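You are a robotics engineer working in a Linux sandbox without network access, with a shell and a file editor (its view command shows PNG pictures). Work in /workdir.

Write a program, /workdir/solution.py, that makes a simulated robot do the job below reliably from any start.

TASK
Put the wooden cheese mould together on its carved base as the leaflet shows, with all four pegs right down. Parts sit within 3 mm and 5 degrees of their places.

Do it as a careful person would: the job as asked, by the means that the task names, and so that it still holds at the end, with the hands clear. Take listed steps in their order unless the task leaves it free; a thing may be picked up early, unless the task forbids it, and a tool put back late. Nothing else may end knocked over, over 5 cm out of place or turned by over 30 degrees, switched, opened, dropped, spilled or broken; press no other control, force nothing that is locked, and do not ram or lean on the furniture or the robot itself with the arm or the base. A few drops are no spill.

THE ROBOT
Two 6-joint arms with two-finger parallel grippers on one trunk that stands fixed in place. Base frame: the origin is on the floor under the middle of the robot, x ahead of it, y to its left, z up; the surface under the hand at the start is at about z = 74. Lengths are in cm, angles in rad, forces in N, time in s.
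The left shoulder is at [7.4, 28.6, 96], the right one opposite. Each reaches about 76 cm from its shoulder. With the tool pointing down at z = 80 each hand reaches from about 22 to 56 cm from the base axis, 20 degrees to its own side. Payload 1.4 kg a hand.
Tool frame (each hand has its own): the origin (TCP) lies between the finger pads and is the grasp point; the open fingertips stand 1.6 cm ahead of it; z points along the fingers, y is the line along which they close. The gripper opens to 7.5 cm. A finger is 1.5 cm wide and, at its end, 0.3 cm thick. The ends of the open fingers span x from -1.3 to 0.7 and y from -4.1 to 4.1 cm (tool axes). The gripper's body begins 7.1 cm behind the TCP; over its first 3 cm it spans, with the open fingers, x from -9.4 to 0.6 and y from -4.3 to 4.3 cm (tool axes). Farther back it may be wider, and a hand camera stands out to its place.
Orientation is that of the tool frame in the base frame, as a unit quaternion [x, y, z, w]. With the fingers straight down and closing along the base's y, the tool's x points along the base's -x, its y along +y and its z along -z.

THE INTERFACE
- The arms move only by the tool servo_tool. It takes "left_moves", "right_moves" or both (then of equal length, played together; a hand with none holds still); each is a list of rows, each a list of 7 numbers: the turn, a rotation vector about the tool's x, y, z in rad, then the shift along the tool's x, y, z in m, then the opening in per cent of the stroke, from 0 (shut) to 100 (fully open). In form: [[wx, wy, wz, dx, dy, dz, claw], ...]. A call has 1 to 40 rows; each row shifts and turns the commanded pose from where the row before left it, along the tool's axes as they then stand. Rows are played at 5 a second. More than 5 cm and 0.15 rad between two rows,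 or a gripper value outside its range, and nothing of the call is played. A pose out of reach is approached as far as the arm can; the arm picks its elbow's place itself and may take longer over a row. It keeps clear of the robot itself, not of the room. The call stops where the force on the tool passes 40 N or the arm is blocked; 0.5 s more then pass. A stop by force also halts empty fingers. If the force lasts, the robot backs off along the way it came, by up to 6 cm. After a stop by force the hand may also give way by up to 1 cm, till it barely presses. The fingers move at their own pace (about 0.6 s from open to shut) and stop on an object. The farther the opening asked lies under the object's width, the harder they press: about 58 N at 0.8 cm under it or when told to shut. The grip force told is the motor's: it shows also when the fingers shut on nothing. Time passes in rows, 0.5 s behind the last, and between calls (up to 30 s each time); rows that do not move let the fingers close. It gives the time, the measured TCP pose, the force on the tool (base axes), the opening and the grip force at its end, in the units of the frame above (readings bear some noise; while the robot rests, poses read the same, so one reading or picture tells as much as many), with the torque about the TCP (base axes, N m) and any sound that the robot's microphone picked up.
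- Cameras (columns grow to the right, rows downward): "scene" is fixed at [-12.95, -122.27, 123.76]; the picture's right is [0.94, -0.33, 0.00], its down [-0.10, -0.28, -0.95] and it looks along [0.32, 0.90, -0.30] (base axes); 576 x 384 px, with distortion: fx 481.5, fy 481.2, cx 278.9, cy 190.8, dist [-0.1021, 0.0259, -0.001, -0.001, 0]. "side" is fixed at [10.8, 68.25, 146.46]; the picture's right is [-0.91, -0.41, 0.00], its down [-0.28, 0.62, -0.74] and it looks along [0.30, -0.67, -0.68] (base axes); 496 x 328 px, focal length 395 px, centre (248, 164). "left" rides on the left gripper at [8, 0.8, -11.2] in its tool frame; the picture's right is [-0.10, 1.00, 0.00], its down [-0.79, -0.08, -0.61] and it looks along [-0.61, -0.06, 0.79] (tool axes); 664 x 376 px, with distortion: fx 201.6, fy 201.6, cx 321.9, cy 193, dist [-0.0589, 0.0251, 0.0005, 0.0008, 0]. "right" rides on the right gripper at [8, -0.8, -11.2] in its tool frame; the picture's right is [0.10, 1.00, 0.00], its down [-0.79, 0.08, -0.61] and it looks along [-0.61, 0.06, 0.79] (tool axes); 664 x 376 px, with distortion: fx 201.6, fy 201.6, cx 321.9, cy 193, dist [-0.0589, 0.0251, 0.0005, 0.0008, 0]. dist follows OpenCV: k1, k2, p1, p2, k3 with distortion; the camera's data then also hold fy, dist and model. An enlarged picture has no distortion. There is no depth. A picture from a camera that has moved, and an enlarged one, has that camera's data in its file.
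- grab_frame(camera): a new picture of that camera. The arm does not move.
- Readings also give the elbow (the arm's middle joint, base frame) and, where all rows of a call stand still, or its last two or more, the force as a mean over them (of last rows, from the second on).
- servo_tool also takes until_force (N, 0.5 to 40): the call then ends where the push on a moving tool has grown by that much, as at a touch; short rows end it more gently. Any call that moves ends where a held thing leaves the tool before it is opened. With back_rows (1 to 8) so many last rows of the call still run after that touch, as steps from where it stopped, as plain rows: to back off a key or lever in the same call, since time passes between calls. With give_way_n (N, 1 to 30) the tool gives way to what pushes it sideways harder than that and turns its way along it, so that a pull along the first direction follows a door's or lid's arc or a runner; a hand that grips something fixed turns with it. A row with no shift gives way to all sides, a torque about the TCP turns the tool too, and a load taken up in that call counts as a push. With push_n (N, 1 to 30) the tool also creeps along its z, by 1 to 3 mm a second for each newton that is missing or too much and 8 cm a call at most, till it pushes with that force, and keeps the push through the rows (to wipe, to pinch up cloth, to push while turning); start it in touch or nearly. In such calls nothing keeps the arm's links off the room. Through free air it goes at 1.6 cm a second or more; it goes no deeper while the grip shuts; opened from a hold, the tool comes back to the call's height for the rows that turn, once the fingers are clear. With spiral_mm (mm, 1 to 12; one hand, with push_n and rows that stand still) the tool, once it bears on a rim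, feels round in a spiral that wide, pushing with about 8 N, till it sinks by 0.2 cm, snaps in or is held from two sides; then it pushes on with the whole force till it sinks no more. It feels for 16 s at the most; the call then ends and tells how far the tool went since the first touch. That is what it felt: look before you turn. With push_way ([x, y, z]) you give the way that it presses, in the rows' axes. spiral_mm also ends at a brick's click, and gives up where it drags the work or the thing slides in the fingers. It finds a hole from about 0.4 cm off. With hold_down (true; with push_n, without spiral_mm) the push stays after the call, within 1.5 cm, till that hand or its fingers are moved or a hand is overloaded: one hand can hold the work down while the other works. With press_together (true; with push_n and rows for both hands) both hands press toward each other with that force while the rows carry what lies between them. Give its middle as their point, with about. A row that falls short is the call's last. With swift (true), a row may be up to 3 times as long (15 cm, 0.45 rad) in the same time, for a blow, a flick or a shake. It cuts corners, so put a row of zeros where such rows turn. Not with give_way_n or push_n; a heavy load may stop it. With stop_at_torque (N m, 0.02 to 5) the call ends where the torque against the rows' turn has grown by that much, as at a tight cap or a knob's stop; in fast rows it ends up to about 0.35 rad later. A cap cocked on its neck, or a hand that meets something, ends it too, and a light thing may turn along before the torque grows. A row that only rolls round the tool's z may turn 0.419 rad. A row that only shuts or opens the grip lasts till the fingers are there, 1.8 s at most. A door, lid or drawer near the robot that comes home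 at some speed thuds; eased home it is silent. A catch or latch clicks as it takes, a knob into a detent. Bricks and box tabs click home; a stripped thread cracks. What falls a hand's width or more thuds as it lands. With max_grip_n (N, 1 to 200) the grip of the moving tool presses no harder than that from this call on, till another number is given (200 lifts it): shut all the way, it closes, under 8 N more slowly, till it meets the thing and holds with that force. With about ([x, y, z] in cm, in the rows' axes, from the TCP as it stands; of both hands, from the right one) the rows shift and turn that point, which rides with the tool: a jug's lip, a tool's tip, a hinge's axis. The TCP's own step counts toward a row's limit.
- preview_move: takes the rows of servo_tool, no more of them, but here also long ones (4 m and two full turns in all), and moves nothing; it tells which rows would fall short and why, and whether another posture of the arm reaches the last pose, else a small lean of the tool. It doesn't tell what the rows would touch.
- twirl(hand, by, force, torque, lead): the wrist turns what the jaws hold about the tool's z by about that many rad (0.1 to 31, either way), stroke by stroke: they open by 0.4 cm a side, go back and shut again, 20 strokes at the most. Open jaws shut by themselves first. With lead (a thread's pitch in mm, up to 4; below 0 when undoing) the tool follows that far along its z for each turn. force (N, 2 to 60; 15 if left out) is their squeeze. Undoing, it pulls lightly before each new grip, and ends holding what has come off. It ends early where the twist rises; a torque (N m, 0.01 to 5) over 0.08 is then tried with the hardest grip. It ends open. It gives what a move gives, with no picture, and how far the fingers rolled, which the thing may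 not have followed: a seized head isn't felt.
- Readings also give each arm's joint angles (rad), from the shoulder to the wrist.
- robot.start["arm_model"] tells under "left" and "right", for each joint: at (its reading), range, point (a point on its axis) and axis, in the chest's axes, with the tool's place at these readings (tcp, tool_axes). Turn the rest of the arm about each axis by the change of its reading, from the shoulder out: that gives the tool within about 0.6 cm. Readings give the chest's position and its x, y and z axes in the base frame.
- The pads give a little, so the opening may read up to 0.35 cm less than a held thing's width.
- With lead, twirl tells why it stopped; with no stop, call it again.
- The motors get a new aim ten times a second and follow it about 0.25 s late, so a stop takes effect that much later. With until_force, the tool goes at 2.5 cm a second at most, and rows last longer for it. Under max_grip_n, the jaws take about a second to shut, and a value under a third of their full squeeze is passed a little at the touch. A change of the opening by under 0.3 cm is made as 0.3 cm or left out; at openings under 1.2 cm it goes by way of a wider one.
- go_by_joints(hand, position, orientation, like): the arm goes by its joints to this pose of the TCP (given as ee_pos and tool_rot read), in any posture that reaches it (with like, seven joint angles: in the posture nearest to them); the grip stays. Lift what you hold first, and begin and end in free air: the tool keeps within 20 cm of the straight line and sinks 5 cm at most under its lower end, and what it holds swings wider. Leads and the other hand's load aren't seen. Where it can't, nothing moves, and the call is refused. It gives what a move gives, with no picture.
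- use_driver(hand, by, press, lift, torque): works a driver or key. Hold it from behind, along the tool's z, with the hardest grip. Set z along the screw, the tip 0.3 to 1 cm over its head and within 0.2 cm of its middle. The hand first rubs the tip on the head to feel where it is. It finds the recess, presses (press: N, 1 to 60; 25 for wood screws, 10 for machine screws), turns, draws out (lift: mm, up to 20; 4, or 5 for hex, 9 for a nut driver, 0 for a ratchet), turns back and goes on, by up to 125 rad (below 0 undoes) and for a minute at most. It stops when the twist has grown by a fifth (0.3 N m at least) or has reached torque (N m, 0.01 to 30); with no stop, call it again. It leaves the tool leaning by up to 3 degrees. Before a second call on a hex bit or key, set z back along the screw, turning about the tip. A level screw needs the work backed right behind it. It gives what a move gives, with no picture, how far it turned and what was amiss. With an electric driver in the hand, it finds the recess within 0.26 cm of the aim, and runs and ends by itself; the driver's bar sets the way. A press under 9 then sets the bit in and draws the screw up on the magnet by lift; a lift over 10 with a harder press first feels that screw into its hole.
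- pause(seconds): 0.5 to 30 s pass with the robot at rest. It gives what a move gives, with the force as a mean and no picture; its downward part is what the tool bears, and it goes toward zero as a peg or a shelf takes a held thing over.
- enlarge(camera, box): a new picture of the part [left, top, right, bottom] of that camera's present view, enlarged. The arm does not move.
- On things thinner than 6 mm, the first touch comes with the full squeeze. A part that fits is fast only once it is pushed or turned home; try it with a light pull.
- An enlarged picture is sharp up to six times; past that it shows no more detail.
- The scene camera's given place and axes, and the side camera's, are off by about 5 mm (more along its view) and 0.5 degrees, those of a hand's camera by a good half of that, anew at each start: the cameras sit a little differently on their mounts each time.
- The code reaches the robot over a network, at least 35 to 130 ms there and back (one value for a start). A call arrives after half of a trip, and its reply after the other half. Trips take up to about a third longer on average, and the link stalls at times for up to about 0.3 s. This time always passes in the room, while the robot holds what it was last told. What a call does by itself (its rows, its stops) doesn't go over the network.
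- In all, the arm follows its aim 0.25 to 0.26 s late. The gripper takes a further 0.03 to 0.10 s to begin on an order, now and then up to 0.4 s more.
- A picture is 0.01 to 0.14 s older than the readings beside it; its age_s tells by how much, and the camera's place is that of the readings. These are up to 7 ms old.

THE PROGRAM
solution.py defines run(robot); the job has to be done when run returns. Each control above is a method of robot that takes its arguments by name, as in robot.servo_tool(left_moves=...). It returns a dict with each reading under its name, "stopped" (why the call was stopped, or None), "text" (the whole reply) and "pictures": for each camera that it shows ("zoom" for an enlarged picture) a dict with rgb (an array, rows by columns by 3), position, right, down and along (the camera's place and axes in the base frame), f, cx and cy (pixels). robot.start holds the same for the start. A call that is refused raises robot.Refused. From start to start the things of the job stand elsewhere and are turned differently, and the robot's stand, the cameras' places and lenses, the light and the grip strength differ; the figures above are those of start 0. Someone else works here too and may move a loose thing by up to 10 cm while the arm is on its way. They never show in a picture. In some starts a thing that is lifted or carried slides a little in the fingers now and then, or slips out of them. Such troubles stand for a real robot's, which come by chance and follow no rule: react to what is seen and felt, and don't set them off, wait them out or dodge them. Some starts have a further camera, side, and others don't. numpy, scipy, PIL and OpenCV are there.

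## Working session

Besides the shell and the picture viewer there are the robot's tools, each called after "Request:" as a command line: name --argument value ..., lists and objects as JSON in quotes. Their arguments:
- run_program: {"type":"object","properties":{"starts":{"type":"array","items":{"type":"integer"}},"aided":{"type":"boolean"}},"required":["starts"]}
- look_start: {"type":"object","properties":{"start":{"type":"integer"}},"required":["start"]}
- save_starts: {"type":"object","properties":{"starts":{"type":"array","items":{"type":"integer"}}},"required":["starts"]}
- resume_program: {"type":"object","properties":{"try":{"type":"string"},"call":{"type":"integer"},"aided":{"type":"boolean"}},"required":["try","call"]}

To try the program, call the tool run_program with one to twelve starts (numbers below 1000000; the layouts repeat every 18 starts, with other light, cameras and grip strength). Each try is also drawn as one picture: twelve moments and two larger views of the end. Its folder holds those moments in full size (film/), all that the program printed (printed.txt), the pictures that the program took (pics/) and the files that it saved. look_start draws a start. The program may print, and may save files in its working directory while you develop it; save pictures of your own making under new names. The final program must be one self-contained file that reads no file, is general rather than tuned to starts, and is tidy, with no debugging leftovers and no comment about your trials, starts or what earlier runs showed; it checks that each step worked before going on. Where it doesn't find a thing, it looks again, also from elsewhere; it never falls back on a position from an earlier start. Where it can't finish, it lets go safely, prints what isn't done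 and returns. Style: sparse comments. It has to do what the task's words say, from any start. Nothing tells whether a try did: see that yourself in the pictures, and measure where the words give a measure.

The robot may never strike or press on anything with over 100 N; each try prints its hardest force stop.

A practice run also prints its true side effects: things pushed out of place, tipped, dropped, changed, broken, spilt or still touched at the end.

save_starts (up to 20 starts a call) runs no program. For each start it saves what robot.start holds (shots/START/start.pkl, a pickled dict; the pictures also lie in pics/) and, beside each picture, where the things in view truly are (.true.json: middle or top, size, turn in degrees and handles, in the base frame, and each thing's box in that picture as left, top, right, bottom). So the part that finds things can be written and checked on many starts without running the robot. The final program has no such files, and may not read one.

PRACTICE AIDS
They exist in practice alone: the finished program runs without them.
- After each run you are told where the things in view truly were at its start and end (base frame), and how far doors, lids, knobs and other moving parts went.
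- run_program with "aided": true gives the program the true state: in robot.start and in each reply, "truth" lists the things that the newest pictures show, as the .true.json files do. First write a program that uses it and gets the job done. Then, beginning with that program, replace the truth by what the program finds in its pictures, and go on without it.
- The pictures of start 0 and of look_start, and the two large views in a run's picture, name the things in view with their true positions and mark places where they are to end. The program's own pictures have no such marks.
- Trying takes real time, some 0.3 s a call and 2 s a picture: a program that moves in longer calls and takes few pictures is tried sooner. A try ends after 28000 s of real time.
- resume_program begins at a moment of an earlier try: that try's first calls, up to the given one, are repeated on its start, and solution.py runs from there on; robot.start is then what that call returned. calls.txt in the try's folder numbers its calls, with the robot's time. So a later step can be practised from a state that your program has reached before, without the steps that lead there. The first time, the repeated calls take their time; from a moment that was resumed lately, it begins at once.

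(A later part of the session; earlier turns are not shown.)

View /workdir/runs/002_start0/pics/001_zoom.png

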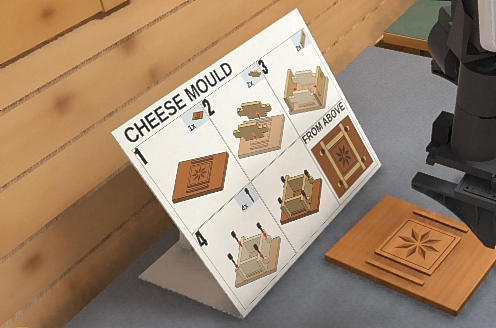

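View /workdir/runs/002_start0/pics/002_zoom.png

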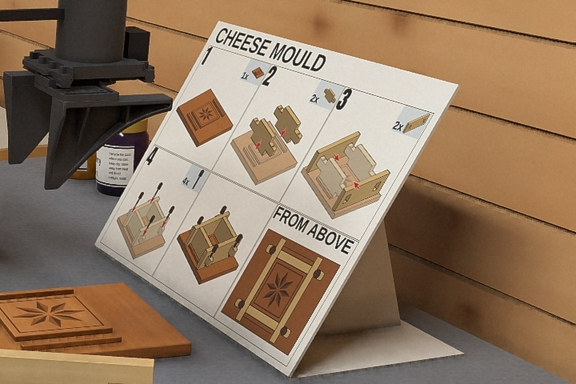

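View /workdir/runs/002_start0/pics/003_zoom.png

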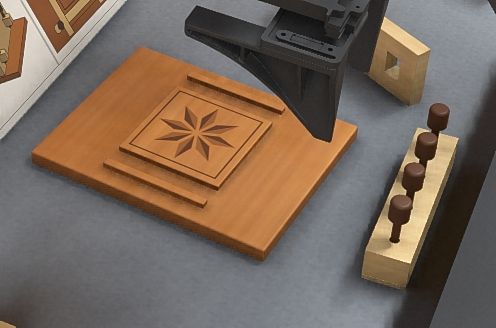

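View /workdir/runs/002_start0/pics/004_zoom.png

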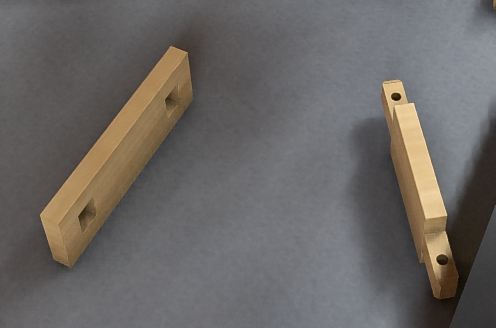

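View /workdir/runs/002_start0/pics/005_zoom.png

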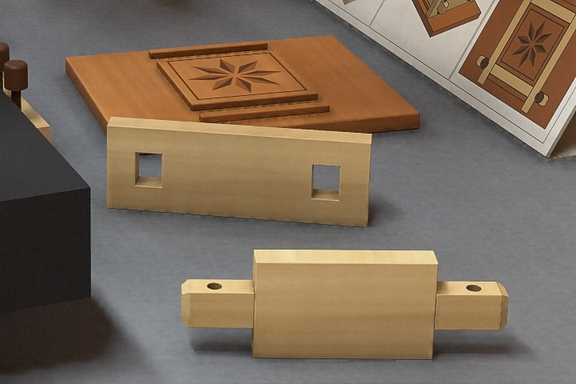

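View /workdir/runs/002_start0/pics/006_zoom.png

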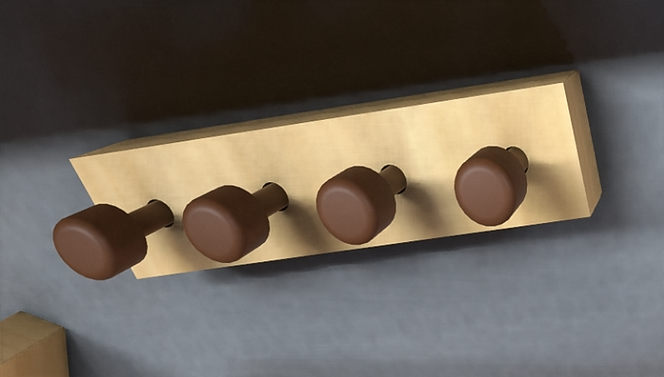

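View /workdir/runs/002_start0/film.png

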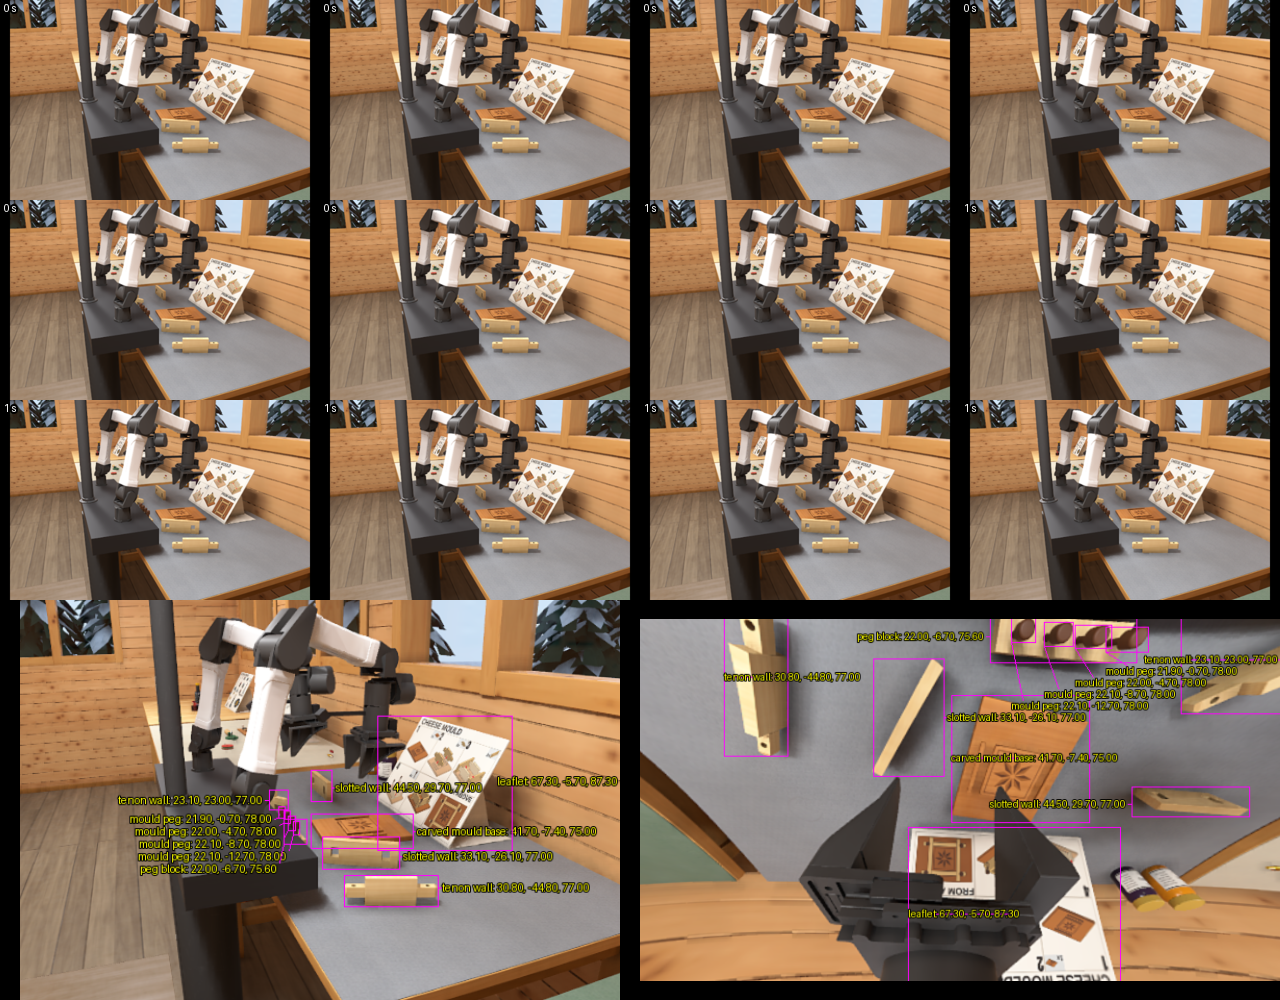

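```bash
cd /workdir; cat > lay.py <<'EOF'
import json,glob,pickle,numpy as np
from PIL import Image
for s in range(18):
    th={}
    for f in glob.glob(f'shots/{s}/pics/*.true.json'):
        for t in json.load(open(f))['things']:
            th[(t['name'],tuple(t['centre']))]=t
    st=pickle.load(open(f'shots/{s}/start.pkl','rb'))
    print('---',s,st['left_ee_pos'],st['right_ee_pos'],st['chest position'],list(st['pictures']),st['pictures']['scene']['position'], st['pictures']['left']['f'], st['pictures']['left']['rgb'].shape)
    for k,t in sorted(th.items()):
        if t['name']=='mould peg': continue
        print('  ',t['name'],t['centre'],t['size'],t['yaw'],t['tilt'],t['foot_top_z'])
    print('   pegs',[t['centre'] for k,t in sorted(th.items()) if t['name']=='mould peg'],[t['size'] for k,t in sorted(th.items()) if t['name']=='mould peg'][:1])
EOF
python3 lay.py
```

```text
--- 0 [26.33, 6.2, 95.89] [33.85, -20.24, 95.7] [-0.02, -0.01, 96.01] ['scene', 'right', 'left', 'side'] [ -12.95 -122.27  123.76] 201.6 (376, 664, 3)
   carved mould base [41.7, -7.4, 75.0] [23.0, 18.0, 2.0] 173.0 0 [74.0, 76.0]
   leaflet [67.3, -5.7, 87.3] [42.0, 19.3, 26.5] -92.0 0 [74.0, 100.5]
   peg block [22.0, -6.7, 75.6] [16.0, 3.6, 3.2] -89.0 0 [74.0, 77.2]
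   slotted wall [33.1, -26.1, 77.0] [1.6, 17.2, 6.0] -121.0 0 [74.0, 80.0]
   slotted wall [44.5, 29.7, 77.0] [1.6, 17.2, 6.0] 178.0 0 [74.0, 80.0]
   tenon wall [23.1, 23.0, 77.0] [18.0, 1.6, 6.0] -56.0 0 [74.0, 80.0]
   tenon wall [30.8, -44.8, 77.0] [18.0, 1.6, 6.0] -21.0 0 [74.0, 80.0]
   pegs [[21.9, -0.7, 78.0], [22.0, -4.7, 78.0], [22.1, -12.7, 78.0], [22.1, -8.7, 78.0]] [[1.7, 1.7, 7.0]]
--- 1 [32.08, 23.28, 99.12] [28.94, -41.46, 99.18] [0.02, 0.01, 95.99] ['scene', 'right', 'left', 'side'] [ 24.78  85.84 121.72] 201.6 (376, 664, 3)
   carved mould base [55.3, 11.1, 75.0] [23.0, 18.0, 2.0] -59.0 0 [74.0, 76.0]
   peg block [35.5, 5.8, 75.6] [16.0, 3.6, 3.2] -69.0 0 [74.0, 77.2]
   slotted wall [42.6, -11.5, 77.0] [1.6, 17.2, 6.0] 75.0 0 [74.0, 80.0]
   slotted wall [54.9, 43.2, 77.0] [1.6, 17.2, 6.0] -102.0 0 [74.0, 80.0]
   tenon wall [35.4, 30.2, 77.0] [18.0, 1.6, 6.0] -74.0 0 [74.0, 80.0]
   tenon wall [37.2, -33.4, 77.0] [18.0, 1.6, 6.0] 85.0 0 [74.0, 80.0]
   pegs [[33.3, 11.3, 78.0], [34.7, 7.6, 78.0], [36.2, 3.9, 78.0], [37.6, 0.2, 78.0]] [[1.7, 1.7, 7.0]]
--- 2 [32.55, 22.31, 98.71] [31.5, -10.18, 95.79] [-0.0, 0.01, 96.01] ['scene', 'right', 'left', 'side'] [ 12.07 -74.36 115.04] 201.6 (376, 664, 3)
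   carved mould base [57.3, 6.7, 75.0] [23.0, 18.0, 2.0] 6.0 0 [74.0, 76.0]
   peg block [36.7, 13.1, 75.6] [16.0, 3.6, 3.2] -88.0 0 [74.0, 77.2]
   slotted wall [51.0, -22.2, 77.0] [1.6, 17.2, 6.0] 100.0 0 [74.0, 80.0]
   slotted wall [61.6, 24.2, 77.0] [1.6, 17.2, 6.0] 67.0 0 [74.0, 80.0]
   tenon wall [37.6, -24.1, 77.0] [18.0, 1.6, 6.0] 103.0 0 [74.0, 80.0]
   tenon wall [47.2, 29.8, 77.0] [18.0, 1.6, 6.0] 80.0 0 [74.0, 80.0]
   pegs [[36.5, 19.1, 78.0], [36.7, 15.1, 78.0], [36.8, 11.1, 78.0], [36.9, 7.1, 78.0]] [[1.7, 1.7, 7.0]]
--- 3 [31.53, 11.54, 95.69] [36.34, -21.98, 95.68] [-0.0, -0.01, 95.99] ['scene', 'right', 'left', 'side'] [  4.85 -80.13 126.79] 201.6 (376, 664, 3)
   carved mould base [44.2, -3.0, 75.0] [23.0, 18.0, 2.0] 127.0 0 [74.0, 76.0]
   leaflet [72.4, -15.8, 87.3] [42.0, 19.3, 26.5] -93.0 0 [74.0, 100.5]
   peg block [22.6, -9.6, 75.6] [16.0, 3.6, 3.2] -92.0 0 [74.0, 77.2]
   slotted wall [26.9, 25.9, 77.0] [1.6, 17.2, 6.0] 29.0 0 [74.0, 80.0]
   slotted wall [42.1, -29.3, 77.0] [1.6, 17.2, 6.0] 70.0 0 [74.0, 80.0]
   tenon wall [19.0, 22.0, 77.0] [18.0, 1.6, 6.0] -92.0 0 [74.0, 80.0]
   tenon wall [24.4, -29.3, 77.0] [18.0, 1.6, 6.0] -89.0 0 [74.0, 80.0]
   pegs [[22.5, -15.6, 78.0], [22.6, -11.6, 78.0], [22.7, -7.6, 78.0], [22.8, -3.6, 78.0]] [[1.7, 1.7, 7.0]]
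--- 4 [30.22, 14.6, 95.58] [30.31, -13.55, 95.69] [-0.02, -0.0, 96.01] ['scene', 'right', 'left', 'side'] [ 16.81  70.96 110.74] 201.6 (376, 664, 3)
   carved mould base [58.2, 0.9, 75.0] [23.0, 18.0, 2.0] -105.0 0 [74.0, 76.0]
   peg block [39.4, -5.3, 75.6] [16.0, 3.6, 3.2] -110.0 0 [74.0, 77.2]
   slotted wall [51.7, -27.2, 77.0] [1.6, 17.2, 6.0] -167.0 0 [74.0, 80.0]
   slotted wall [61.8, 24.4, 77.0] [1.6, 17.2, 6.0] 132.0 0 [74.0, 80.0]
   tenon wall [43.9, 23.8, 77.0] [18.0, 1.6, 6.0] 172.0 0 [74.0, 80.0]
   tenon wall [44.6, -36.7, 77.0] [18.0, 1.6, 6.0] 102.0 0 [74.0, 80.0]
   pegs [[37.4, -10.9, 78.0], [38.7, -7.2, 78.0], [40.0, -3.4, 78.0], [41.4, 0.4, 78.0]] [[1.7, 1.7, 7.0]]
--- 5 [27.18, 0.04, 96.04] [33.27, -27.15, 100.57] [-0.0, 0.0, 96.0] ['scene', 'right', 'left', 'side'] [  2.56 -85.17 120.37] 201.6 (376, 664, 3)
   carved mould base [51.1, -12.7, 75.0] [23.0, 18.0, 2.0] 90.0 0 [74.0, 76.0]
   peg block [27.8, -16.0, 75.6] [16.0, 3.6, 3.2] -74.0 0 [74.0, 77.2]
   slotted wall [45.2, 16.9, 77.0] [1.6, 17.2, 6.0] -149.0 0 [74.0, 80.0]
   slotted wall [49.0, -36.4, 77.0] [1.6, 17.2, 6.0] 64.0 0 [74.0, 80.0]
   tenon wall [30.8, 13.5, 77.0] [18.0, 1.6, 6.0] 45.0 0 [74.0, 80.0]
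   tenon wall [50.0, -28.6, 77.0] [18.0, 1.6, 6.0] 1.0 0 [74.0, 80.0]
   pegs [[26.2, -10.3, 78.0], [27.2, -14.1, 78.0], [28.3, -18.0, 78.0], [29.4, -21.8, 78.0]] [[1.7, 1.7, 7.0]]
--- 6 [32.4, 8.09, 95.75] [35.06, -18.02, 95.73] [0.0, -0.01, 96.01] ['scene', 'right', 'left', 'side'] [ 14.59 -90.83 122.61] 201.6 (376, 664, 3)
   carved mould base [51.8, 0.1, 75.0] [23.0, 18.0, 2.0] 165.0 0 [74.0, 76.0]
   peg block [30.7, -11.7, 75.6] [16.0, 3.6, 3.2] -84.0 0 [74.0, 77.2]
   slotted wall [46.0, 33.8, 77.0] [1.6, 17.2, 6.0] 90.0 0 [74.0, 80.0]
   slotted wall [52.4, -41.0, 77.0] [1.6, 17.2, 6.0] -135.0 0 [74.0, 80.0]
   tenon wall [43.9, -25.5, 77.0] [18.0, 1.6, 6.0] -145.0 0 [74.0, 80.0]
   tenon wall [47.5, 23.2, 77.0] [18.0, 1.6, 6.0] -1.0 0 [74.0, 80.0]
   pegs [[30.0, -5.7, 78.0], [30.5, -9.7, 78.0], [30.9, -13.7, 78.0], [31.3, -17.6, 78.0]] [[1.7, 1.7, 7.0]]
--- 7 [33.96, 20.15, 95.68] [31.34, -10.95, 95.76] [-0.01, -0.01, 96.02] ['scene', 'right', 'left', 'side'] [  4.78  82.72 117.11] 201.6 (376, 664, 3)
   carved mould base [46.7, 3.7, 75.0] [23.0, 18.0, 2.0] -170.0 0 [74.0, 76.0]
   peg block [28.3, 3.8, 75.6] [16.0, 3.6, 3.2] -94.0 0 [74.0, 77.2]
   slotted wall [48.6, 30.5, 77.0] [1.6, 17.2, 6.0] 163.0 0 [74.0, 80.0]
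   slotted wall [53.0, -20.9, 77.0] [1.6, 17.2, 6.0] -142.0 0 [74.0, 80.0]
   tenon wall [31.6, -22.5, 77.0] [18.0, 1.6, 6.0] -24.0 0 [74.0, 80.0]
   tenon wall [32.6, 25.5, 77.0] [18.0, 1.6, 6.0] -100.0 0 [74.0, 80.0]
   pegs [[27.8, -2.1, 78.0], [28.1, 1.9, 78.0], [28.4, 5.8, 78.0], [28.7, 9.8, 78.0]] [[1.7, 1.7, 7.0]]
--- 8 [29.85, 15.11, 102.42] [31.08, -11.41, 95.72] [-0.02, -0.0, 95.99] ['scene', 'right', 'left', 'side'] [  4.21 -73.79 114.43] 201.6 (376, 664, 3)
   carved mould base [37.5, 7.3, 75.0] [23.0, 18.0, 2.0] -174.0 0 [74.0, 76.0]
   leaflet [64.1, 1.9, 87.3] [42.0, 19.3, 26.5] -86.0 0 [74.0, 100.5]
   peg block [20.1, -0.3, 75.6] [16.0, 3.6, 3.2] -78.0 0 [74.0, 77.2]
   slotted wall [23.0, 28.7, 77.0] [1.6, 17.2, 6.0] -177.0 0 [74.0, 80.0]
   slotted wall [27.0, -24.9, 77.0] [1.6, 17.2, 6.0] 43.0 0 [74.0, 80.0]
   tenon wall [29.8, 34.5, 77.0] [18.0, 1.6, 6.0] 104.0 0 [74.0, 80.0]
   tenon wall [35.1, -12.0, 77.0] [18.0, 1.6, 6.0] -2.0 0 [74.0, 80.0]
   pegs [[18.8, 5.6, 78.0], [19.6, 1.7, 78.0], [20.5, -2.2, 78.0], [21.4, -6.2, 78.0]] [[1.7, 1.7, 7.0]]
--- 9 [23.15, 49.72, 100.61] [27.11, -6.76, 102.11] [0.0, 0.0, 96.0] ['scene', 'right', 'left', 'side'] [  7.94 -64.82 122.76] 201.6 (376, 664, 3)
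   carved mould base [56.8, 7.3, 75.0] [23.0, 18.0, 2.0] 16.0 0 [74.0, 76.0]
   peg block [38.0, 12.9, 75.6] [16.0, 3.6, 3.2] -89.0 0 [74.0, 77.2]
   slotted wall [52.7, -17.7, 77.0] [1.6, 17.2, 6.0] 19.0 0 [74.0, 80.0]
   slotted wall [62.1, 35.8, 77.0] [1.6, 17.2, 6.0] 48.0 0 [74.0, 80.0]
   tenon wall [40.4, -18.4, 77.0] [18.0, 1.6, 6.0] 96.0 0 [74.0, 80.0]
   tenon wall [40.5, 35.2, 77.0] [18.0, 1.6, 6.0] -72.0 0 [74.0, 80.0]
   pegs [[37.9, 18.9, 78.0], [38.0, 14.9, 78.0], [38.1, 10.9, 78.0], [38.2, 6.9, 78.0]] [[1.7, 1.7, 7.0]]
--- 10 [34.84, 19.01, 95.72] [30.48, -12.95, 95.7] [-0.0, -0.01, 96.0] ['scene', 'right', 'left', 'side'] [ 18.26  91.53 108.39] 201.6 (376, 664, 3)
   carved mould base [58.5, -2.3, 75.0] [23.0, 18.0, 2.0] -111.0 0 [74.0, 76.0]
   peg block [35.1, 3.6, 75.6] [16.0, 3.6, 3.2] -86.0 0 [74.0, 77.2]
   slotted wall [49.1, 35.7, 77.0] [1.6, 17.2, 6.0] 162.0 0 [74.0, 80.0]
   slotted wall [59.5, -29.0, 77.0] [1.6, 17.2, 6.0] 29.0 0 [74.0, 80.0]
   tenon wall [41.7, 24.9, 77.0] [18.0, 1.6, 6.0] -100.0 0 [74.0, 80.0]
   tenon wall [42.7, -26.8, 77.0] [18.0, 1.6, 6.0] 47.0 0 [74.0, 80.0]
   pegs [[34.7, 9.6, 78.0], [34.9, 5.6, 78.0], [35.2, 1.6, 78.0], [35.5, -2.4, 78.0]] [[1.7, 1.7, 7.0]]
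--- 11 [36.5, 29.93, 95.72] [26.91, -4.01, 95.69] [-0.01, -0.01, 96.0] ['scene', 'right', 'left', 'side'] [ 11.    90.51 127.05] 201.6 (376, 664, 3)
   carved mould base [38.9, 9.6, 75.0] [23.0, 18.0, 2.0] 169.0 0 [74.0, 76.0]
   leaflet [67.1, 23.4, 87.3] [42.0, 19.3, 26.5] -96.0 0 [74.0, 100.5]
   peg block [20.4, 9.6, 75.6] [16.0, 3.6, 3.2] -88.0 0 [74.0, 77.2]
   slotted wall [29.6, -15.9, 77.0] [1.6, 17.2, 6.0] 170.0 0 [74.0, 80.0]
   slotted wall [44.0, 35.3, 77.0] [1.6, 17.2, 6.0] -125.0 0 [74.0, 80.0]
   tenon wall [21.1, -18.8, 77.0] [18.0, 1.6, 6.0] 96.0 0 [74.0, 80.0]
   tenon wall [25.4, 34.3, 77.0] [18.0, 1.6, 6.0] 153.0 0 [74.0, 80.0]
   pegs [[20.1, 15.6, 78.0], [20.3, 11.6, 78.0], [20.5, 7.6, 78.0], [20.6, 3.6, 78.0]] [[1.7, 1.7, 7.0]]
--- 12 [35.28, 18.01, 95.62] [31.49, -10.4, 95.7] [-0.01, 0.0, 96.02] ['scene', 'right', 'left', 'side'] [ 17.09 -87.48 115.69] 201.6 (376, 664, 3)
   carved mould base [49.8, 0.0, 75.0] [23.0, 18.0, 2.0] -86.0 0 [74.0, 76.0]
   leaflet [72.6, 11.5, 87.3] [42.0, 19.3, 26.5] -89.0 0 [74.0, 100.5]
   peg block [34.2, 2.5, 75.6] [16.0, 3.6, 3.2] -87.0 0 [74.0, 77.2]
   slotted wall [47.7, 26.8, 77.0] [1.6, 17.2, 6.0] 56.0 0 [74.0, 80.0]
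   slotted wall [59.1, -19.7, 77.0] [1.6, 17.2, 6.0] 55.0 0 [74.0, 80.0]
   tenon wall [41.7, 16.1, 77.0] [18.0, 1.6, 6.0] -174.0 0 [74.0, 80.0]
   tenon wall [44.3, -35.6, 77.0] [18.0, 1.6, 6.0] -116.0 0 [74.0, 80.0]
   pegs [[33.9, 8.5, 78.0], [34.1, 4.5, 78.0], [34.3, 0.5, 78.0], [34.5, -3.5, 78.0]] [[1.7, 1.7, 7.0]]
--- 13 [33.87, 20.56, 95.61] [25.91, -7.73, 99.77] [0.02, 0.01, 96.01] ['scene', 'right', 'left', 'side'] [ -1.56 -88.91 126.44] 201.6 (376, 664, 3)
   carved mould base [41.8, -1.0, 75.0] [23.0, 18.0, 2.0] -79.0 0 [74.0, 76.0]
   leaflet [69.4, 4.7, 87.3] [42.0, 19.3, 26.5] -97.0 0 [74.0, 100.5]
   peg block [25.1, 7.5, 75.6] [16.0, 3.6, 3.2] -91.0 0 [74.0, 77.2]
   slotted wall [37.9, 21.8, 77.0] [1.6, 17.2, 6.0] 132.0 0 [74.0, 80.0]
   slotted wall [38.6, -21.1, 77.0] [1.6, 17.2, 6.0] 70.0 0 [74.0, 80.0]
   tenon wall [19.6, 13.8, 77.0] [18.0, 1.6, 6.0] 90.0 0 [74.0, 80.0]
   tenon wall [31.9, -41.8, 77.0] [18.0, 1.6, 6.0] -111.0 0 [74.0, 80.0]
   pegs [[25.0, 1.5, 78.0], [25.1, 5.5, 78.0], [25.1, 9.5, 78.0], [25.2, 13.5, 78.0]] [[1.7, 1.7, 7.0]]
--- 14 [31.08, 11.78, 95.81] [25.73, -8.46, 100.54] [-0.02, 0.01, 96.01] ['scene', 'right', 'left', 'side'] [  9.39 -83.24 122.54] 201.6 (376, 664, 3)
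   carved mould base [44.1, -2.2, 75.0] [23.0, 18.0, 2.0] 32.0 0 [74.0, 76.0]
   leaflet [71.3, 0.4, 87.3] [42.0, 19.3, 26.5] -93.0 0 [74.0, 100.5]
   peg block [25.7, 2.4, 75.6] [16.0, 3.6, 3.2] -91.0 0 [74.0, 77.2]
   slotted wall [41.4, -22.8, 77.0] [1.6, 17.2, 6.0] 67.0 0 [74.0, 80.0]
   slotted wall [43.0, 33.0, 77.0] [1.6, 17.2, 6.0] 135.0 0 [74.0, 80.0]
   tenon wall [23.9, 32.3, 77.0] [18.0, 1.6, 6.0] 103.0 0 [74.0, 80.0]
   tenon wall [30.0, -36.8, 77.0] [18.0, 1.6, 6.0] 135.0 0 [74.0, 80.0]
   pegs [[25.6, -3.6, 78.0], [25.7, 0.4, 78.0], [25.7, 4.4, 78.0], [25.8, 8.4, 78.0]] [[1.7, 1.7, 7.0]]
--- 15 [34.31, 19.47, 95.63] [26.57, -5.08, 95.78] [-0.02, -0.02, 96.01] ['scene', 'right', 'left', 'side'] [  2.61  90.99 117.46] 201.6 (376, 664, 3)
   carved mould base [47.6, 10.9, 75.0] [23.0, 18.0, 2.0] -53.0 0 [74.0, 76.0]
   leaflet [74.2, 12.2, 87.3] [42.0, 19.3, 26.5] -94.0 0 [74.0, 100.5]
   peg block [27.4, 8.6, 75.6] [16.0, 3.6, 3.2] -83.0 0 [74.0, 77.2]
   slotted wall [35.0, -30.1, 77.0] [1.6, 17.2, 6.0] 88.0 0 [74.0, 80.0]
   slotted wall [43.7, 42.5, 77.0] [1.6, 17.2, 6.0] -162.0 0 [74.0, 80.0]
   tenon wall [31.5, 36.2, 77.0] [18.0, 1.6, 6.0] 139.0 0 [74.0, 80.0]
   tenon wall [48.0, -12.7, 77.0] [18.0, 1.6, 6.0] -142.0 0 [74.0, 80.0]
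   pegs [[26.7, 14.5, 78.0], [27.2, 10.5, 78.0], [27.7, 6.6, 78.0], [28.2, 2.6, 78.0]] [[1.7, 1.7, 7.0]]
--- 16 [33.0, 21.53, 99.61] [26.71, -6.25, 95.68] [0.0, -0.0, 95.98] ['scene', 'right', 'left', 'side'] [ 11.86  80.86 117.48] 201.6 (376, 664, 3)
   carved mould base [42.4, 6.2, 75.0] [23.0, 18.0, 2.0] -52.0 0 [74.0, 76.0]
   leaflet [69.7, -2.5, 87.3] [42.0, 19.3, 26.5] -90.0 0 [74.0, 100.5]
   peg block [21.5, 11.4, 75.6] [16.0, 3.6, 3.2] -99.0 0 [74.0, 77.2]
   slotted wall [37.4, -23.3, 77.0] [1.6, 17.2, 6.0] 126.0 0 [74.0, 80.0]
   slotted wall [49.8, 26.2, 77.0] [1.6, 17.2, 6.0] 72.0 0 [74.0, 80.0]
   tenon wall [22.4, -9.4, 77.0] [18.0, 1.6, 6.0] 82.0 0 [74.0, 80.0]
   tenon wall [30.3, 30.5, 77.0] [18.0, 1.6, 6.0] -167.0 0 [74.0, 80.0]
   pegs [[20.6, 5.4, 78.0], [21.2, 9.4, 78.0], [21.8, 13.3, 78.0], [22.4, 17.3, 78.0]] [[1.7, 1.7, 7.0]]
--- 17 [32.1, 8.37, 95.85] [33.08, -25.98, 100.93] [-0.0, 0.01, 95.98] ['scene', 'right', 'left', 'side'] [ 28.48 -97.47 108.72] 201.6 (376, 664, 3)
   carved mould base [48.4, -5.3, 75.0] [23.0, 18.0, 2.0] -79.0 0 [74.0, 76.0]
   leaflet [75.2, 3.6, 87.3] [42.0, 19.3, 26.5] -84.0 0 [74.0, 100.5]
   peg block [29.9, -11.6, 75.6] [16.0, 3.6, 3.2] -74.0 0 [74.0, 77.2]
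   slotted wall [43.6, 21.0, 77.0] [1.6, 17.2, 6.0] -90.0 0 [74.0, 80.0]
   slotted wall [53.4, -32.5, 77.0] [1.6, 17.2, 6.0] -168.0 0 [74.0, 80.0]
   tenon wall [27.5, -36.2, 77.0] [18.0, 1.6, 6.0] 96.0 0 [74.0, 80.0]
   tenon wall [33.5, 13.5, 77.0] [18.0, 1.6, 6.0] -16.0 0 [74.0, 80.0]
   pegs [[28.3, -5.8, 78.0], [29.4, -9.6, 78.0], [30.5, -13.5, 78.0], [31.5, -17.3, 78.0]] [[1.7, 1.7, 7.0]]
```

```bash
cd /workdir; mkdir -p v; cat > mont.py <<'EOF'
import pickle,numpy as np
from PIL import Image,ImageDraw
for cam,sz in (('scene',(480,320)),('left',(560,317)),('right',(560,317))):
  for part in (0,1):
    M=Image.new('RGB',(sz[0]*3,sz[1]*3))
    for i in range(9):
        s=part*9+i
        st=pickle.load(open(f'shots/{s}/start.pkl','rb'))
        im=Image.fromarray(st['pictures'][cam]['rgb']).resize(sz)
        ImageDraw.Draw(im).text((3,3),str(s),fill='yellow')
        M.paste(im,((i%3)*sz[0],(i//3)*sz[1]))
    M.save(f'v/m_{cam}_{part}.png')
EOF
python3 mont.py
```

```text
(no output)
```

View /workdir/v/m_scene_0.png

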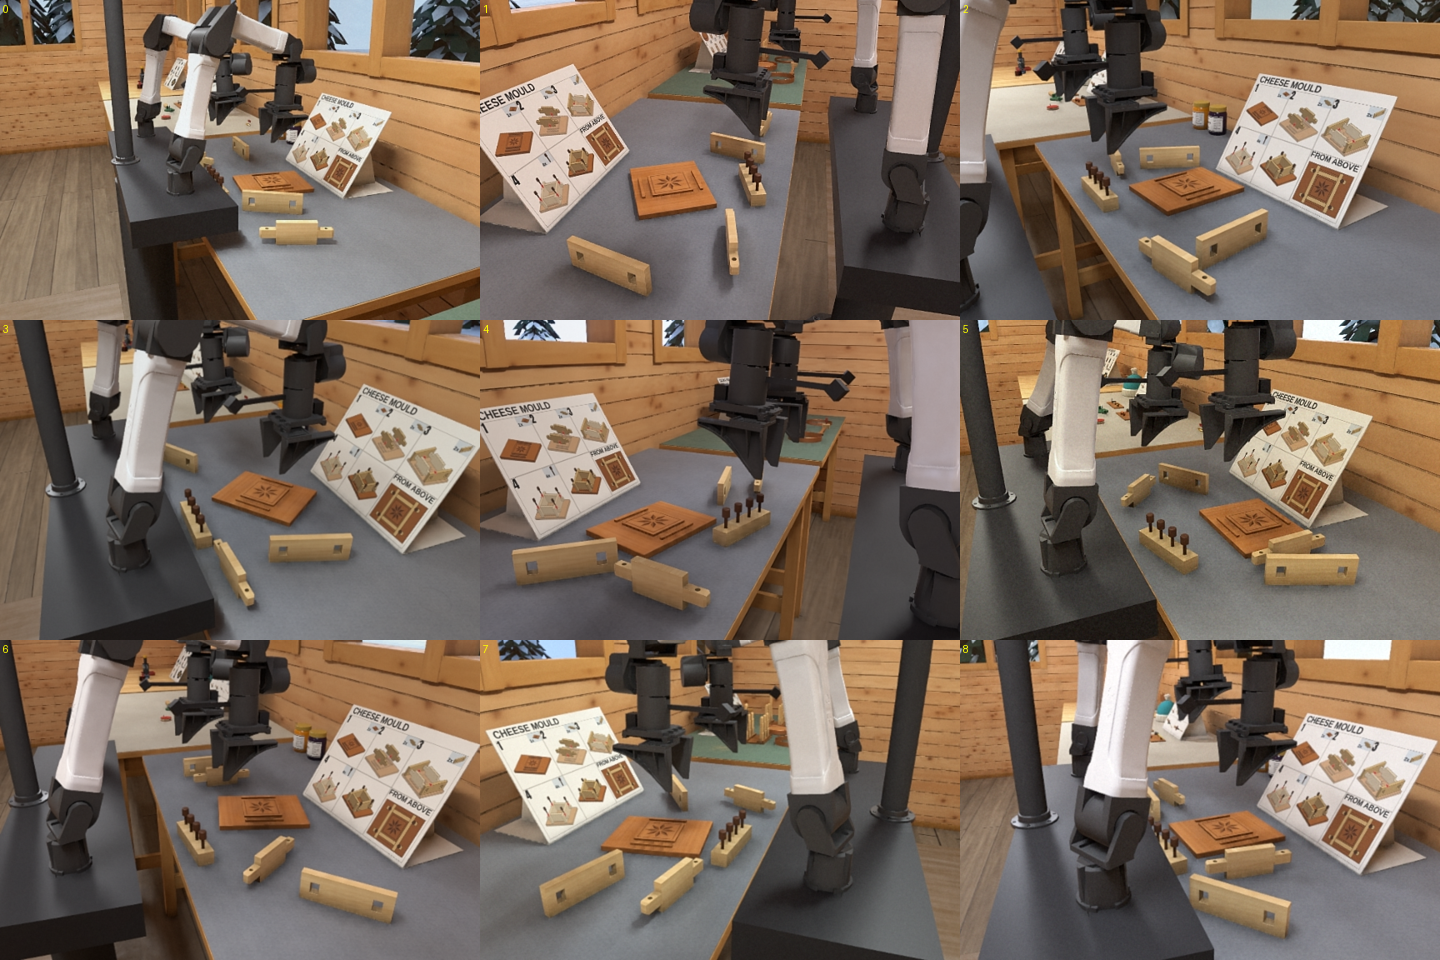

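View /workdir/v/m_left_0.png

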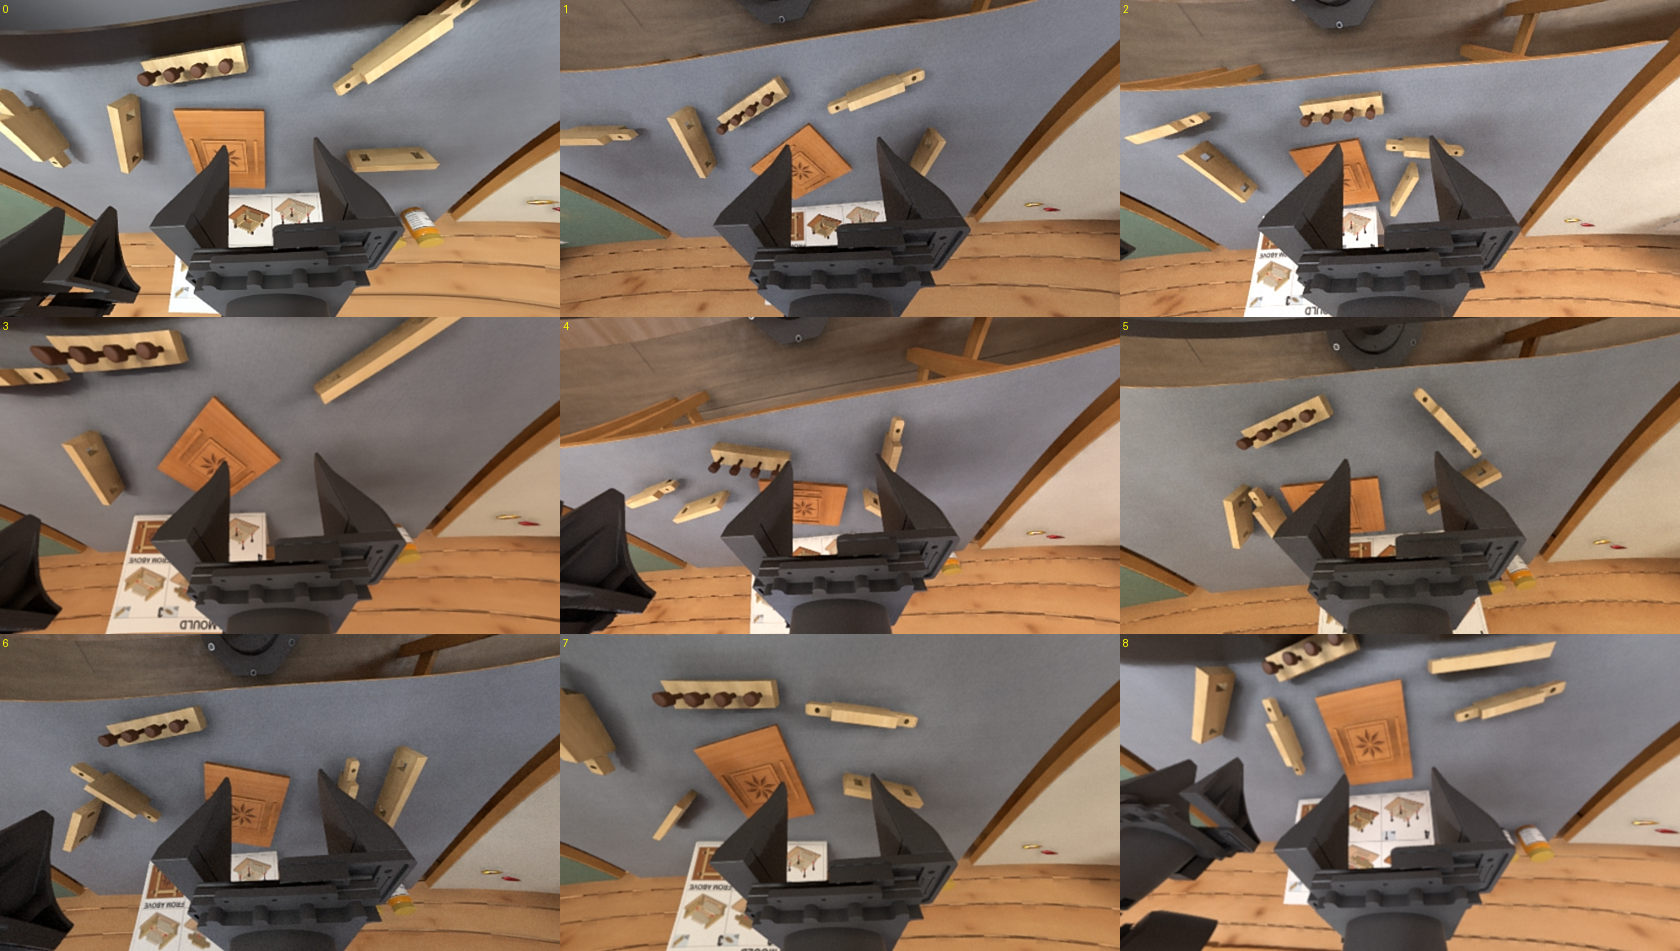

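View /workdir/v/m_right_1.png

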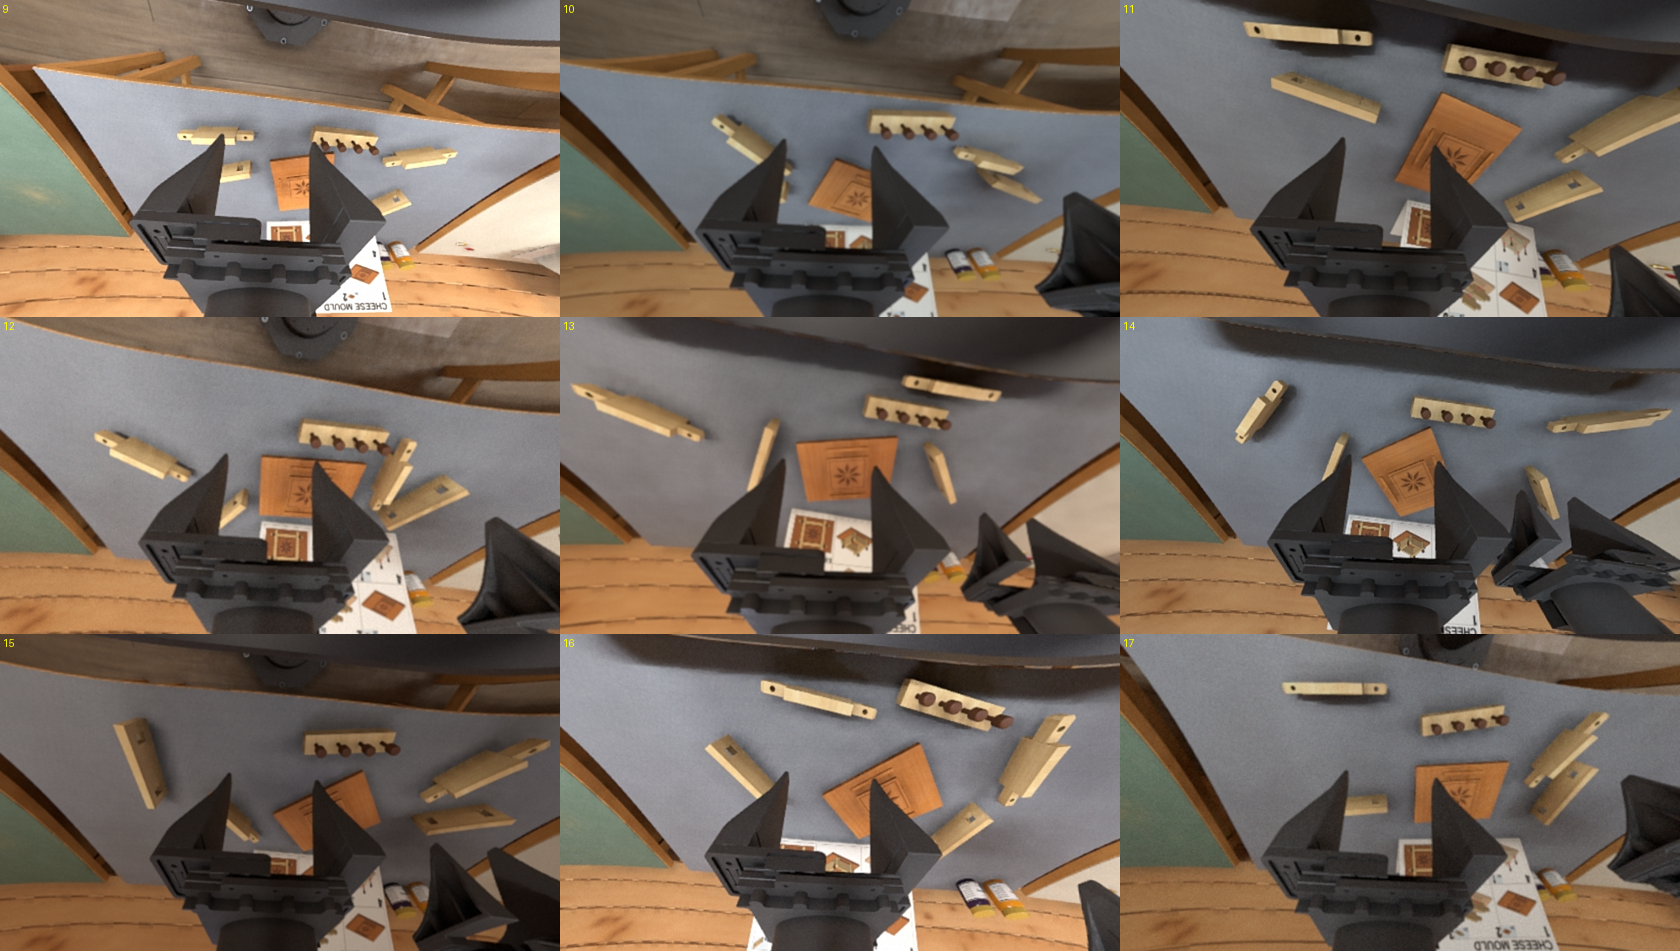

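```bash
cd /workdir; mkdir -p src exp; cat > kin0.py <<'EOF'
import pickle,numpy as np
from scipy.spatial.transform import Rotation as Rot
np.set_printoptions(precision=3,suppress=True,linewidth=160)
def zero(m):
    P=np.array(m['point']);A=np.array(m['axis']);q=np.array(m['at'])
    tgt=np.array([0,0,0,np.pi/2,np.pi/2,np.pi/2,0])
    R=np.eye(3);t=np.zeros(3);out=[]
    for i in range(7):
        if i==2: continue
        a=A[i]/np.linalg.norm(A[i])
        out.append((R@P[i]+t,R@a))
        Ri=Rot.from_rotvec(a*(tgt[i]-q[i])).as_matrix()
        t=R@(P[i]-Ri@P[i])+t;R=R@Ri
    return out,R@np.array(m['tcp'])+t,R@np.array(m['tool_axes']).T
for s in (0,1,9):
    st=pickle.load(open(f'shots/{s}/start.pkl','rb'))
    for h in('left','right'):
        o,p,R=zero(st['arm_model'][h])
        print(s,h)
        for a,b in o: print('  ',a,b)
        print('  ',p,R.ravel())
EOF
python3 kin0.py
```

```text
0 left
   [ 6.   30.   -4.09] [ 0.  0. -1.]
   [ 8.002 30.     0.   ] [-0.  1.  0.]
   [ 8.001 29.997 26.402] [-0.  1. -0.]
   [32.499 29.993 32.402] [-0.  1. -0.]
   [36.443 30.001 24.995] [ 1.  0. -0.]
   [32.499 30.006 21.472] [ 0. -0.  1.]
   [28.1   29.999  8.37 ] [-1.  0. -0. -0.  1.  0.  0. -0. -1.]
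0 right
   [  6.   -30.    -4.09] [0. 0. 1.]
   [  8.003 -30.003  -0.   ] [0. 1. 0.]
   [  7.997 -29.994  26.396] [0. 1. 0.]
   [ 32.5   -29.996  32.402] [ 0.  1. -0.]
   [ 36.447 -29.997  24.998] [-1.  0. -0.]
   [ 32.497 -30.003  21.472] [ 0. -0. -1.]
   [ 28.101 -30.004   8.373] [-1. -0.  0. -0.  1. -0. -0. -0. -1.]
1 left
   [ 6.   30.   -4.09] [ 0.  0. -1.]
   [ 7.999 29.994 -0.   ] [0. 1. 0.]
   [ 8.    29.999 26.397] [0. 1. 0.]
   [32.5   30.001 32.398] [0. 1. 0.]
   [36.449 29.995 24.996] [ 1. -0.  0.]
   [32.499 30.    21.468] [-0.  0.  1.]
   [28.099 29.996  8.371] [-1. -0.  0. -0.  1. -0. -0. -0. -1.]
1 right
   [  6.   -30.    -4.09] [0. 0. 1.]
   [  8.    -29.997   0.   ] [0. 1. 0.]
   [  8.003 -29.995  26.404] [0. 1. 0.]
   [ 32.501 -30.001  32.405] [0. 1. 0.]
   [ 36.447 -30.003  25.002] [-1. -0. -0.]
   [ 32.5   -30.003  21.473] [ 0. -0. -1.]
   [ 28.104 -30.005   8.367] [-1.  0.  0.  0.  1. -0. -0.  0. -1.]
9 left
   [ 6.   30.   -4.09] [ 0.  0. -1.]
   [ 7.996 30.     0.   ] [-0.  1.  0.]
   [ 8.003 29.999 26.403] [-0.  1.  0.]
   [32.496 29.996 32.401] [-0.  1. -0.]
   [36.449 29.997 25.   ] [1. 0. 0.]
   [32.498 30.002 21.471] [-0.  0.  1.]
   [28.1   30.005  8.369] [-1. -0.  0. -0.  1. -0. -0. -0. -1.]
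9 right
   [  6.   -30.    -4.09] [0. 0. 1.]
   [  8.003 -30.001   0.   ] [0. 1. 0.]
   [  8.001 -30.003  26.401] [0. 1. 0.]
   [ 32.503 -30.004  32.394] [0. 1. 0.]
   [ 36.453 -30.005  25.002] [-1.  0.  0.]
   [ 32.505 -30.     21.465] [-0. -0. -1.]
   [ 28.103 -30.003   8.365] [-1.  0. -0.  0.  1. -0.  0.  0. -1.]
```

```bash
cd /workdir; cat > src/a_base.py <<'EOF'
import numpy as np
import cv2
from scipy.spatial.transform import Rotation as Rot

UP = np.array([0.0, 0.0, 1.0])
DEG = np.pi / 180


def pose(R=None, p=(0, 0, 0)):
    T = np.eye(4)
    if R is not None:
        T[:3, :3] = R
    T[:3, 3] = p
    return T


def inv(T):
    return pose(T[:3, :3].T, -T[:3, :3].T @ T[:3, 3])


def rotm(v):
    return cv2.Rodrigues(np.asarray(v, float))[0]


def rotv(R):
    return Rot.from_matrix(R[:3, :3]).as_rotvec()


def shift(x=0.0, y=0.0, z=0.0):
    return pose(None, (x, y, z))


def turn(x=0.0, y=0.0, z=0.0):
    return pose(rotm((x, y, z)))


def flat(x, y, z, yaw):
    return pose(rotm((0, 0, yaw)), (x, y, z))


def yaw_of(T):
    return np.arctan2(T[1, 0], T[0, 0])


def apply(T, pts):
    return np.asarray(pts, float) @ T[:3, :3].T + T[:3, 3]


def wrap(a, period=2 * np.pi):
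    return (a + period / 2) % period - period / 2


DOWN = turn(y=np.pi)

LOW = np.array([-2.58, -1.53, 0.035, -1.535, -1.535, -2.059])
HIGH = -LOW
HIGH[1:3] = 2.05, 3.05
UPPER, FORE, FORE_BEND = 26.4, np.hypot(24.5, 6.0), np.arctan2(6.0, 24.5)


def joints(side, T):
    """Azimuth, shoulder, elbow, wrist pitch, yaw and roll for a tool pose; spare reach in cm."""
    x, z = T[:3, 0], T[:3, 2]
    w = T[:3, 3] - 16.63 * z - 4.4 * x - (6.0, 30.0 * side, 96.0)
    az = np.arctan2(w[1], w[0])
    out = np.array([np.cos(az), np.sin(az), 0.0])
    lat = np.array([-out[1], out[0], 0.0])
    lean = np.arctan2(z @ out, -z[2])
    q5 = np.arcsin(np.clip(z @ lat, -1, 1))
    fwd = np.cos(lean) * out + np.sin(lean) * UP
    q6 = np.arctan2(x @ np.cross(z, fwd), -x @ fwd)
    r = np.hypot(w[0], w[1]) - 2.0 - 7.4 * np.sin(lean)
    h = w[2] + 7.4 * np.cos(lean)
    d = np.hypot(r, h)
    bend = np.arccos(np.clip((d * d - UPPER ** 2 - FORE ** 2) / (2 * UPPER * FORE), -1, 1))
    q2 = np.arctan2(r, h) - np.arctan2(FORE * np.sin(bend), UPPER + FORE * np.cos(bend))
    q3 = bend + FORE_BEND
    q4 = np.pi - lean - q2 - q3
    return np.array([az, q2, q3, q4, q5, q6]), UPPER + FORE - d
EOF
cat > t_ik.py <<'EOF'
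import pickle
exec(open('src/a_base.py').read())
np.set_printoptions(precision=3,suppress=True,linewidth=160)
for s in (0,1,9):
    st=pickle.load(open(f'shots/{s}/start.pkl','rb'))
    for h,sd in(('left',1),('right',-1)):
        T=pose(Rot.from_quat(st[h+'_tool_rot']).as_matrix(),st[h+'_ee_pos'])
        print(joints(sd,T),st[h+'_joint angles'])
        p=st['pictures'][h]
        C=pose(np.array([p['right'],p['down'],p['along']]).T,p['position'])
        print((inv(T)@C)[:3].ravel())
print({k:v for k,v in p.items() if k!='rgb'})
EOF
python3 t_ik.py
```

```text
(array([-0.76 ,  0.269,  1.603,  1.262, -0.016,  0.748]), np.float64(11.52884316491324)) [0.761, 0.269, 0.0, 1.606, 1.262, 1.557, 0.749]
[ -0.097  -0.787  -0.61    8.048   0.995  -0.077  -0.059   0.725  -0.001  -0.612   0.791 -11.186]
(array([ 0.289,  0.25 ,  1.635,  1.256,  0.01 , -0.285]), np.float64(12.050017966240262)) [0.29, 0.25, 0.0, 1.635, 1.255, 1.56, 0.284]
[  0.099  -0.787  -0.609   7.905   0.995   0.079   0.06   -0.668   0.     -0.612   0.791 -11.052]
(array([-0.219,  0.155,  1.614,  1.375,  0.002,  0.211]), np.float64(11.702075902016247)) [0.218, 0.155, 0.0, 1.613, 1.375, 1.573, 0.211]
[ -0.098  -0.787  -0.609   7.979   0.995  -0.077  -0.06    0.839   0.     -0.612   0.791 -11.182]
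(array([-0.392,  0.111,  1.666,  1.384, -0.012,  0.376]), np.float64(12.562667077330296)) [-0.391, 0.112, 0.0, 1.665, 1.384, 1.583, -0.375]
[  0.097  -0.788  -0.608   8.104   0.995   0.078   0.059  -0.822   0.001  -0.611   0.792 -11.061]
(array([ 0.734,  0.076,  1.644,  1.417,  0.014, -0.724]), np.float64(12.199377787260147)) [-0.737, 0.075, 0.0, 1.646, 1.415, 1.583, -0.724]
[ -0.096  -0.786  -0.611   8.06    0.995  -0.075  -0.06    0.837   0.002  -0.613   0.79  -11.182]
(array([ 0.747,  0.262,  1.358,  1.483, -0.014, -0.736]), np.float64(7.851762905835855)) [0.747, 0.26, 0.0, 1.36, 1.482, 1.585, 0.738]
[  0.096  -0.787  -0.61    8.166   0.995   0.077   0.058  -0.902   0.002  -0.613   0.79  -11.074]
{'position': array([ 18.54,  -7.92, 112.85]), 'right': array([-0.106,  0.994,  0.011]), 'down': array([0.762, 0.075, 0.643]), 'along': array([ 0.639,  0.076, -0.765]), 'f': 201.6, 'cx': 321.9, 'cy': 193.0, 'fy': 201.6, 'dist': array([-0.059,  0.025,  0.001,  0.001,  0.   ]), 'model': 'radial', 'age_s': 0.017}
```

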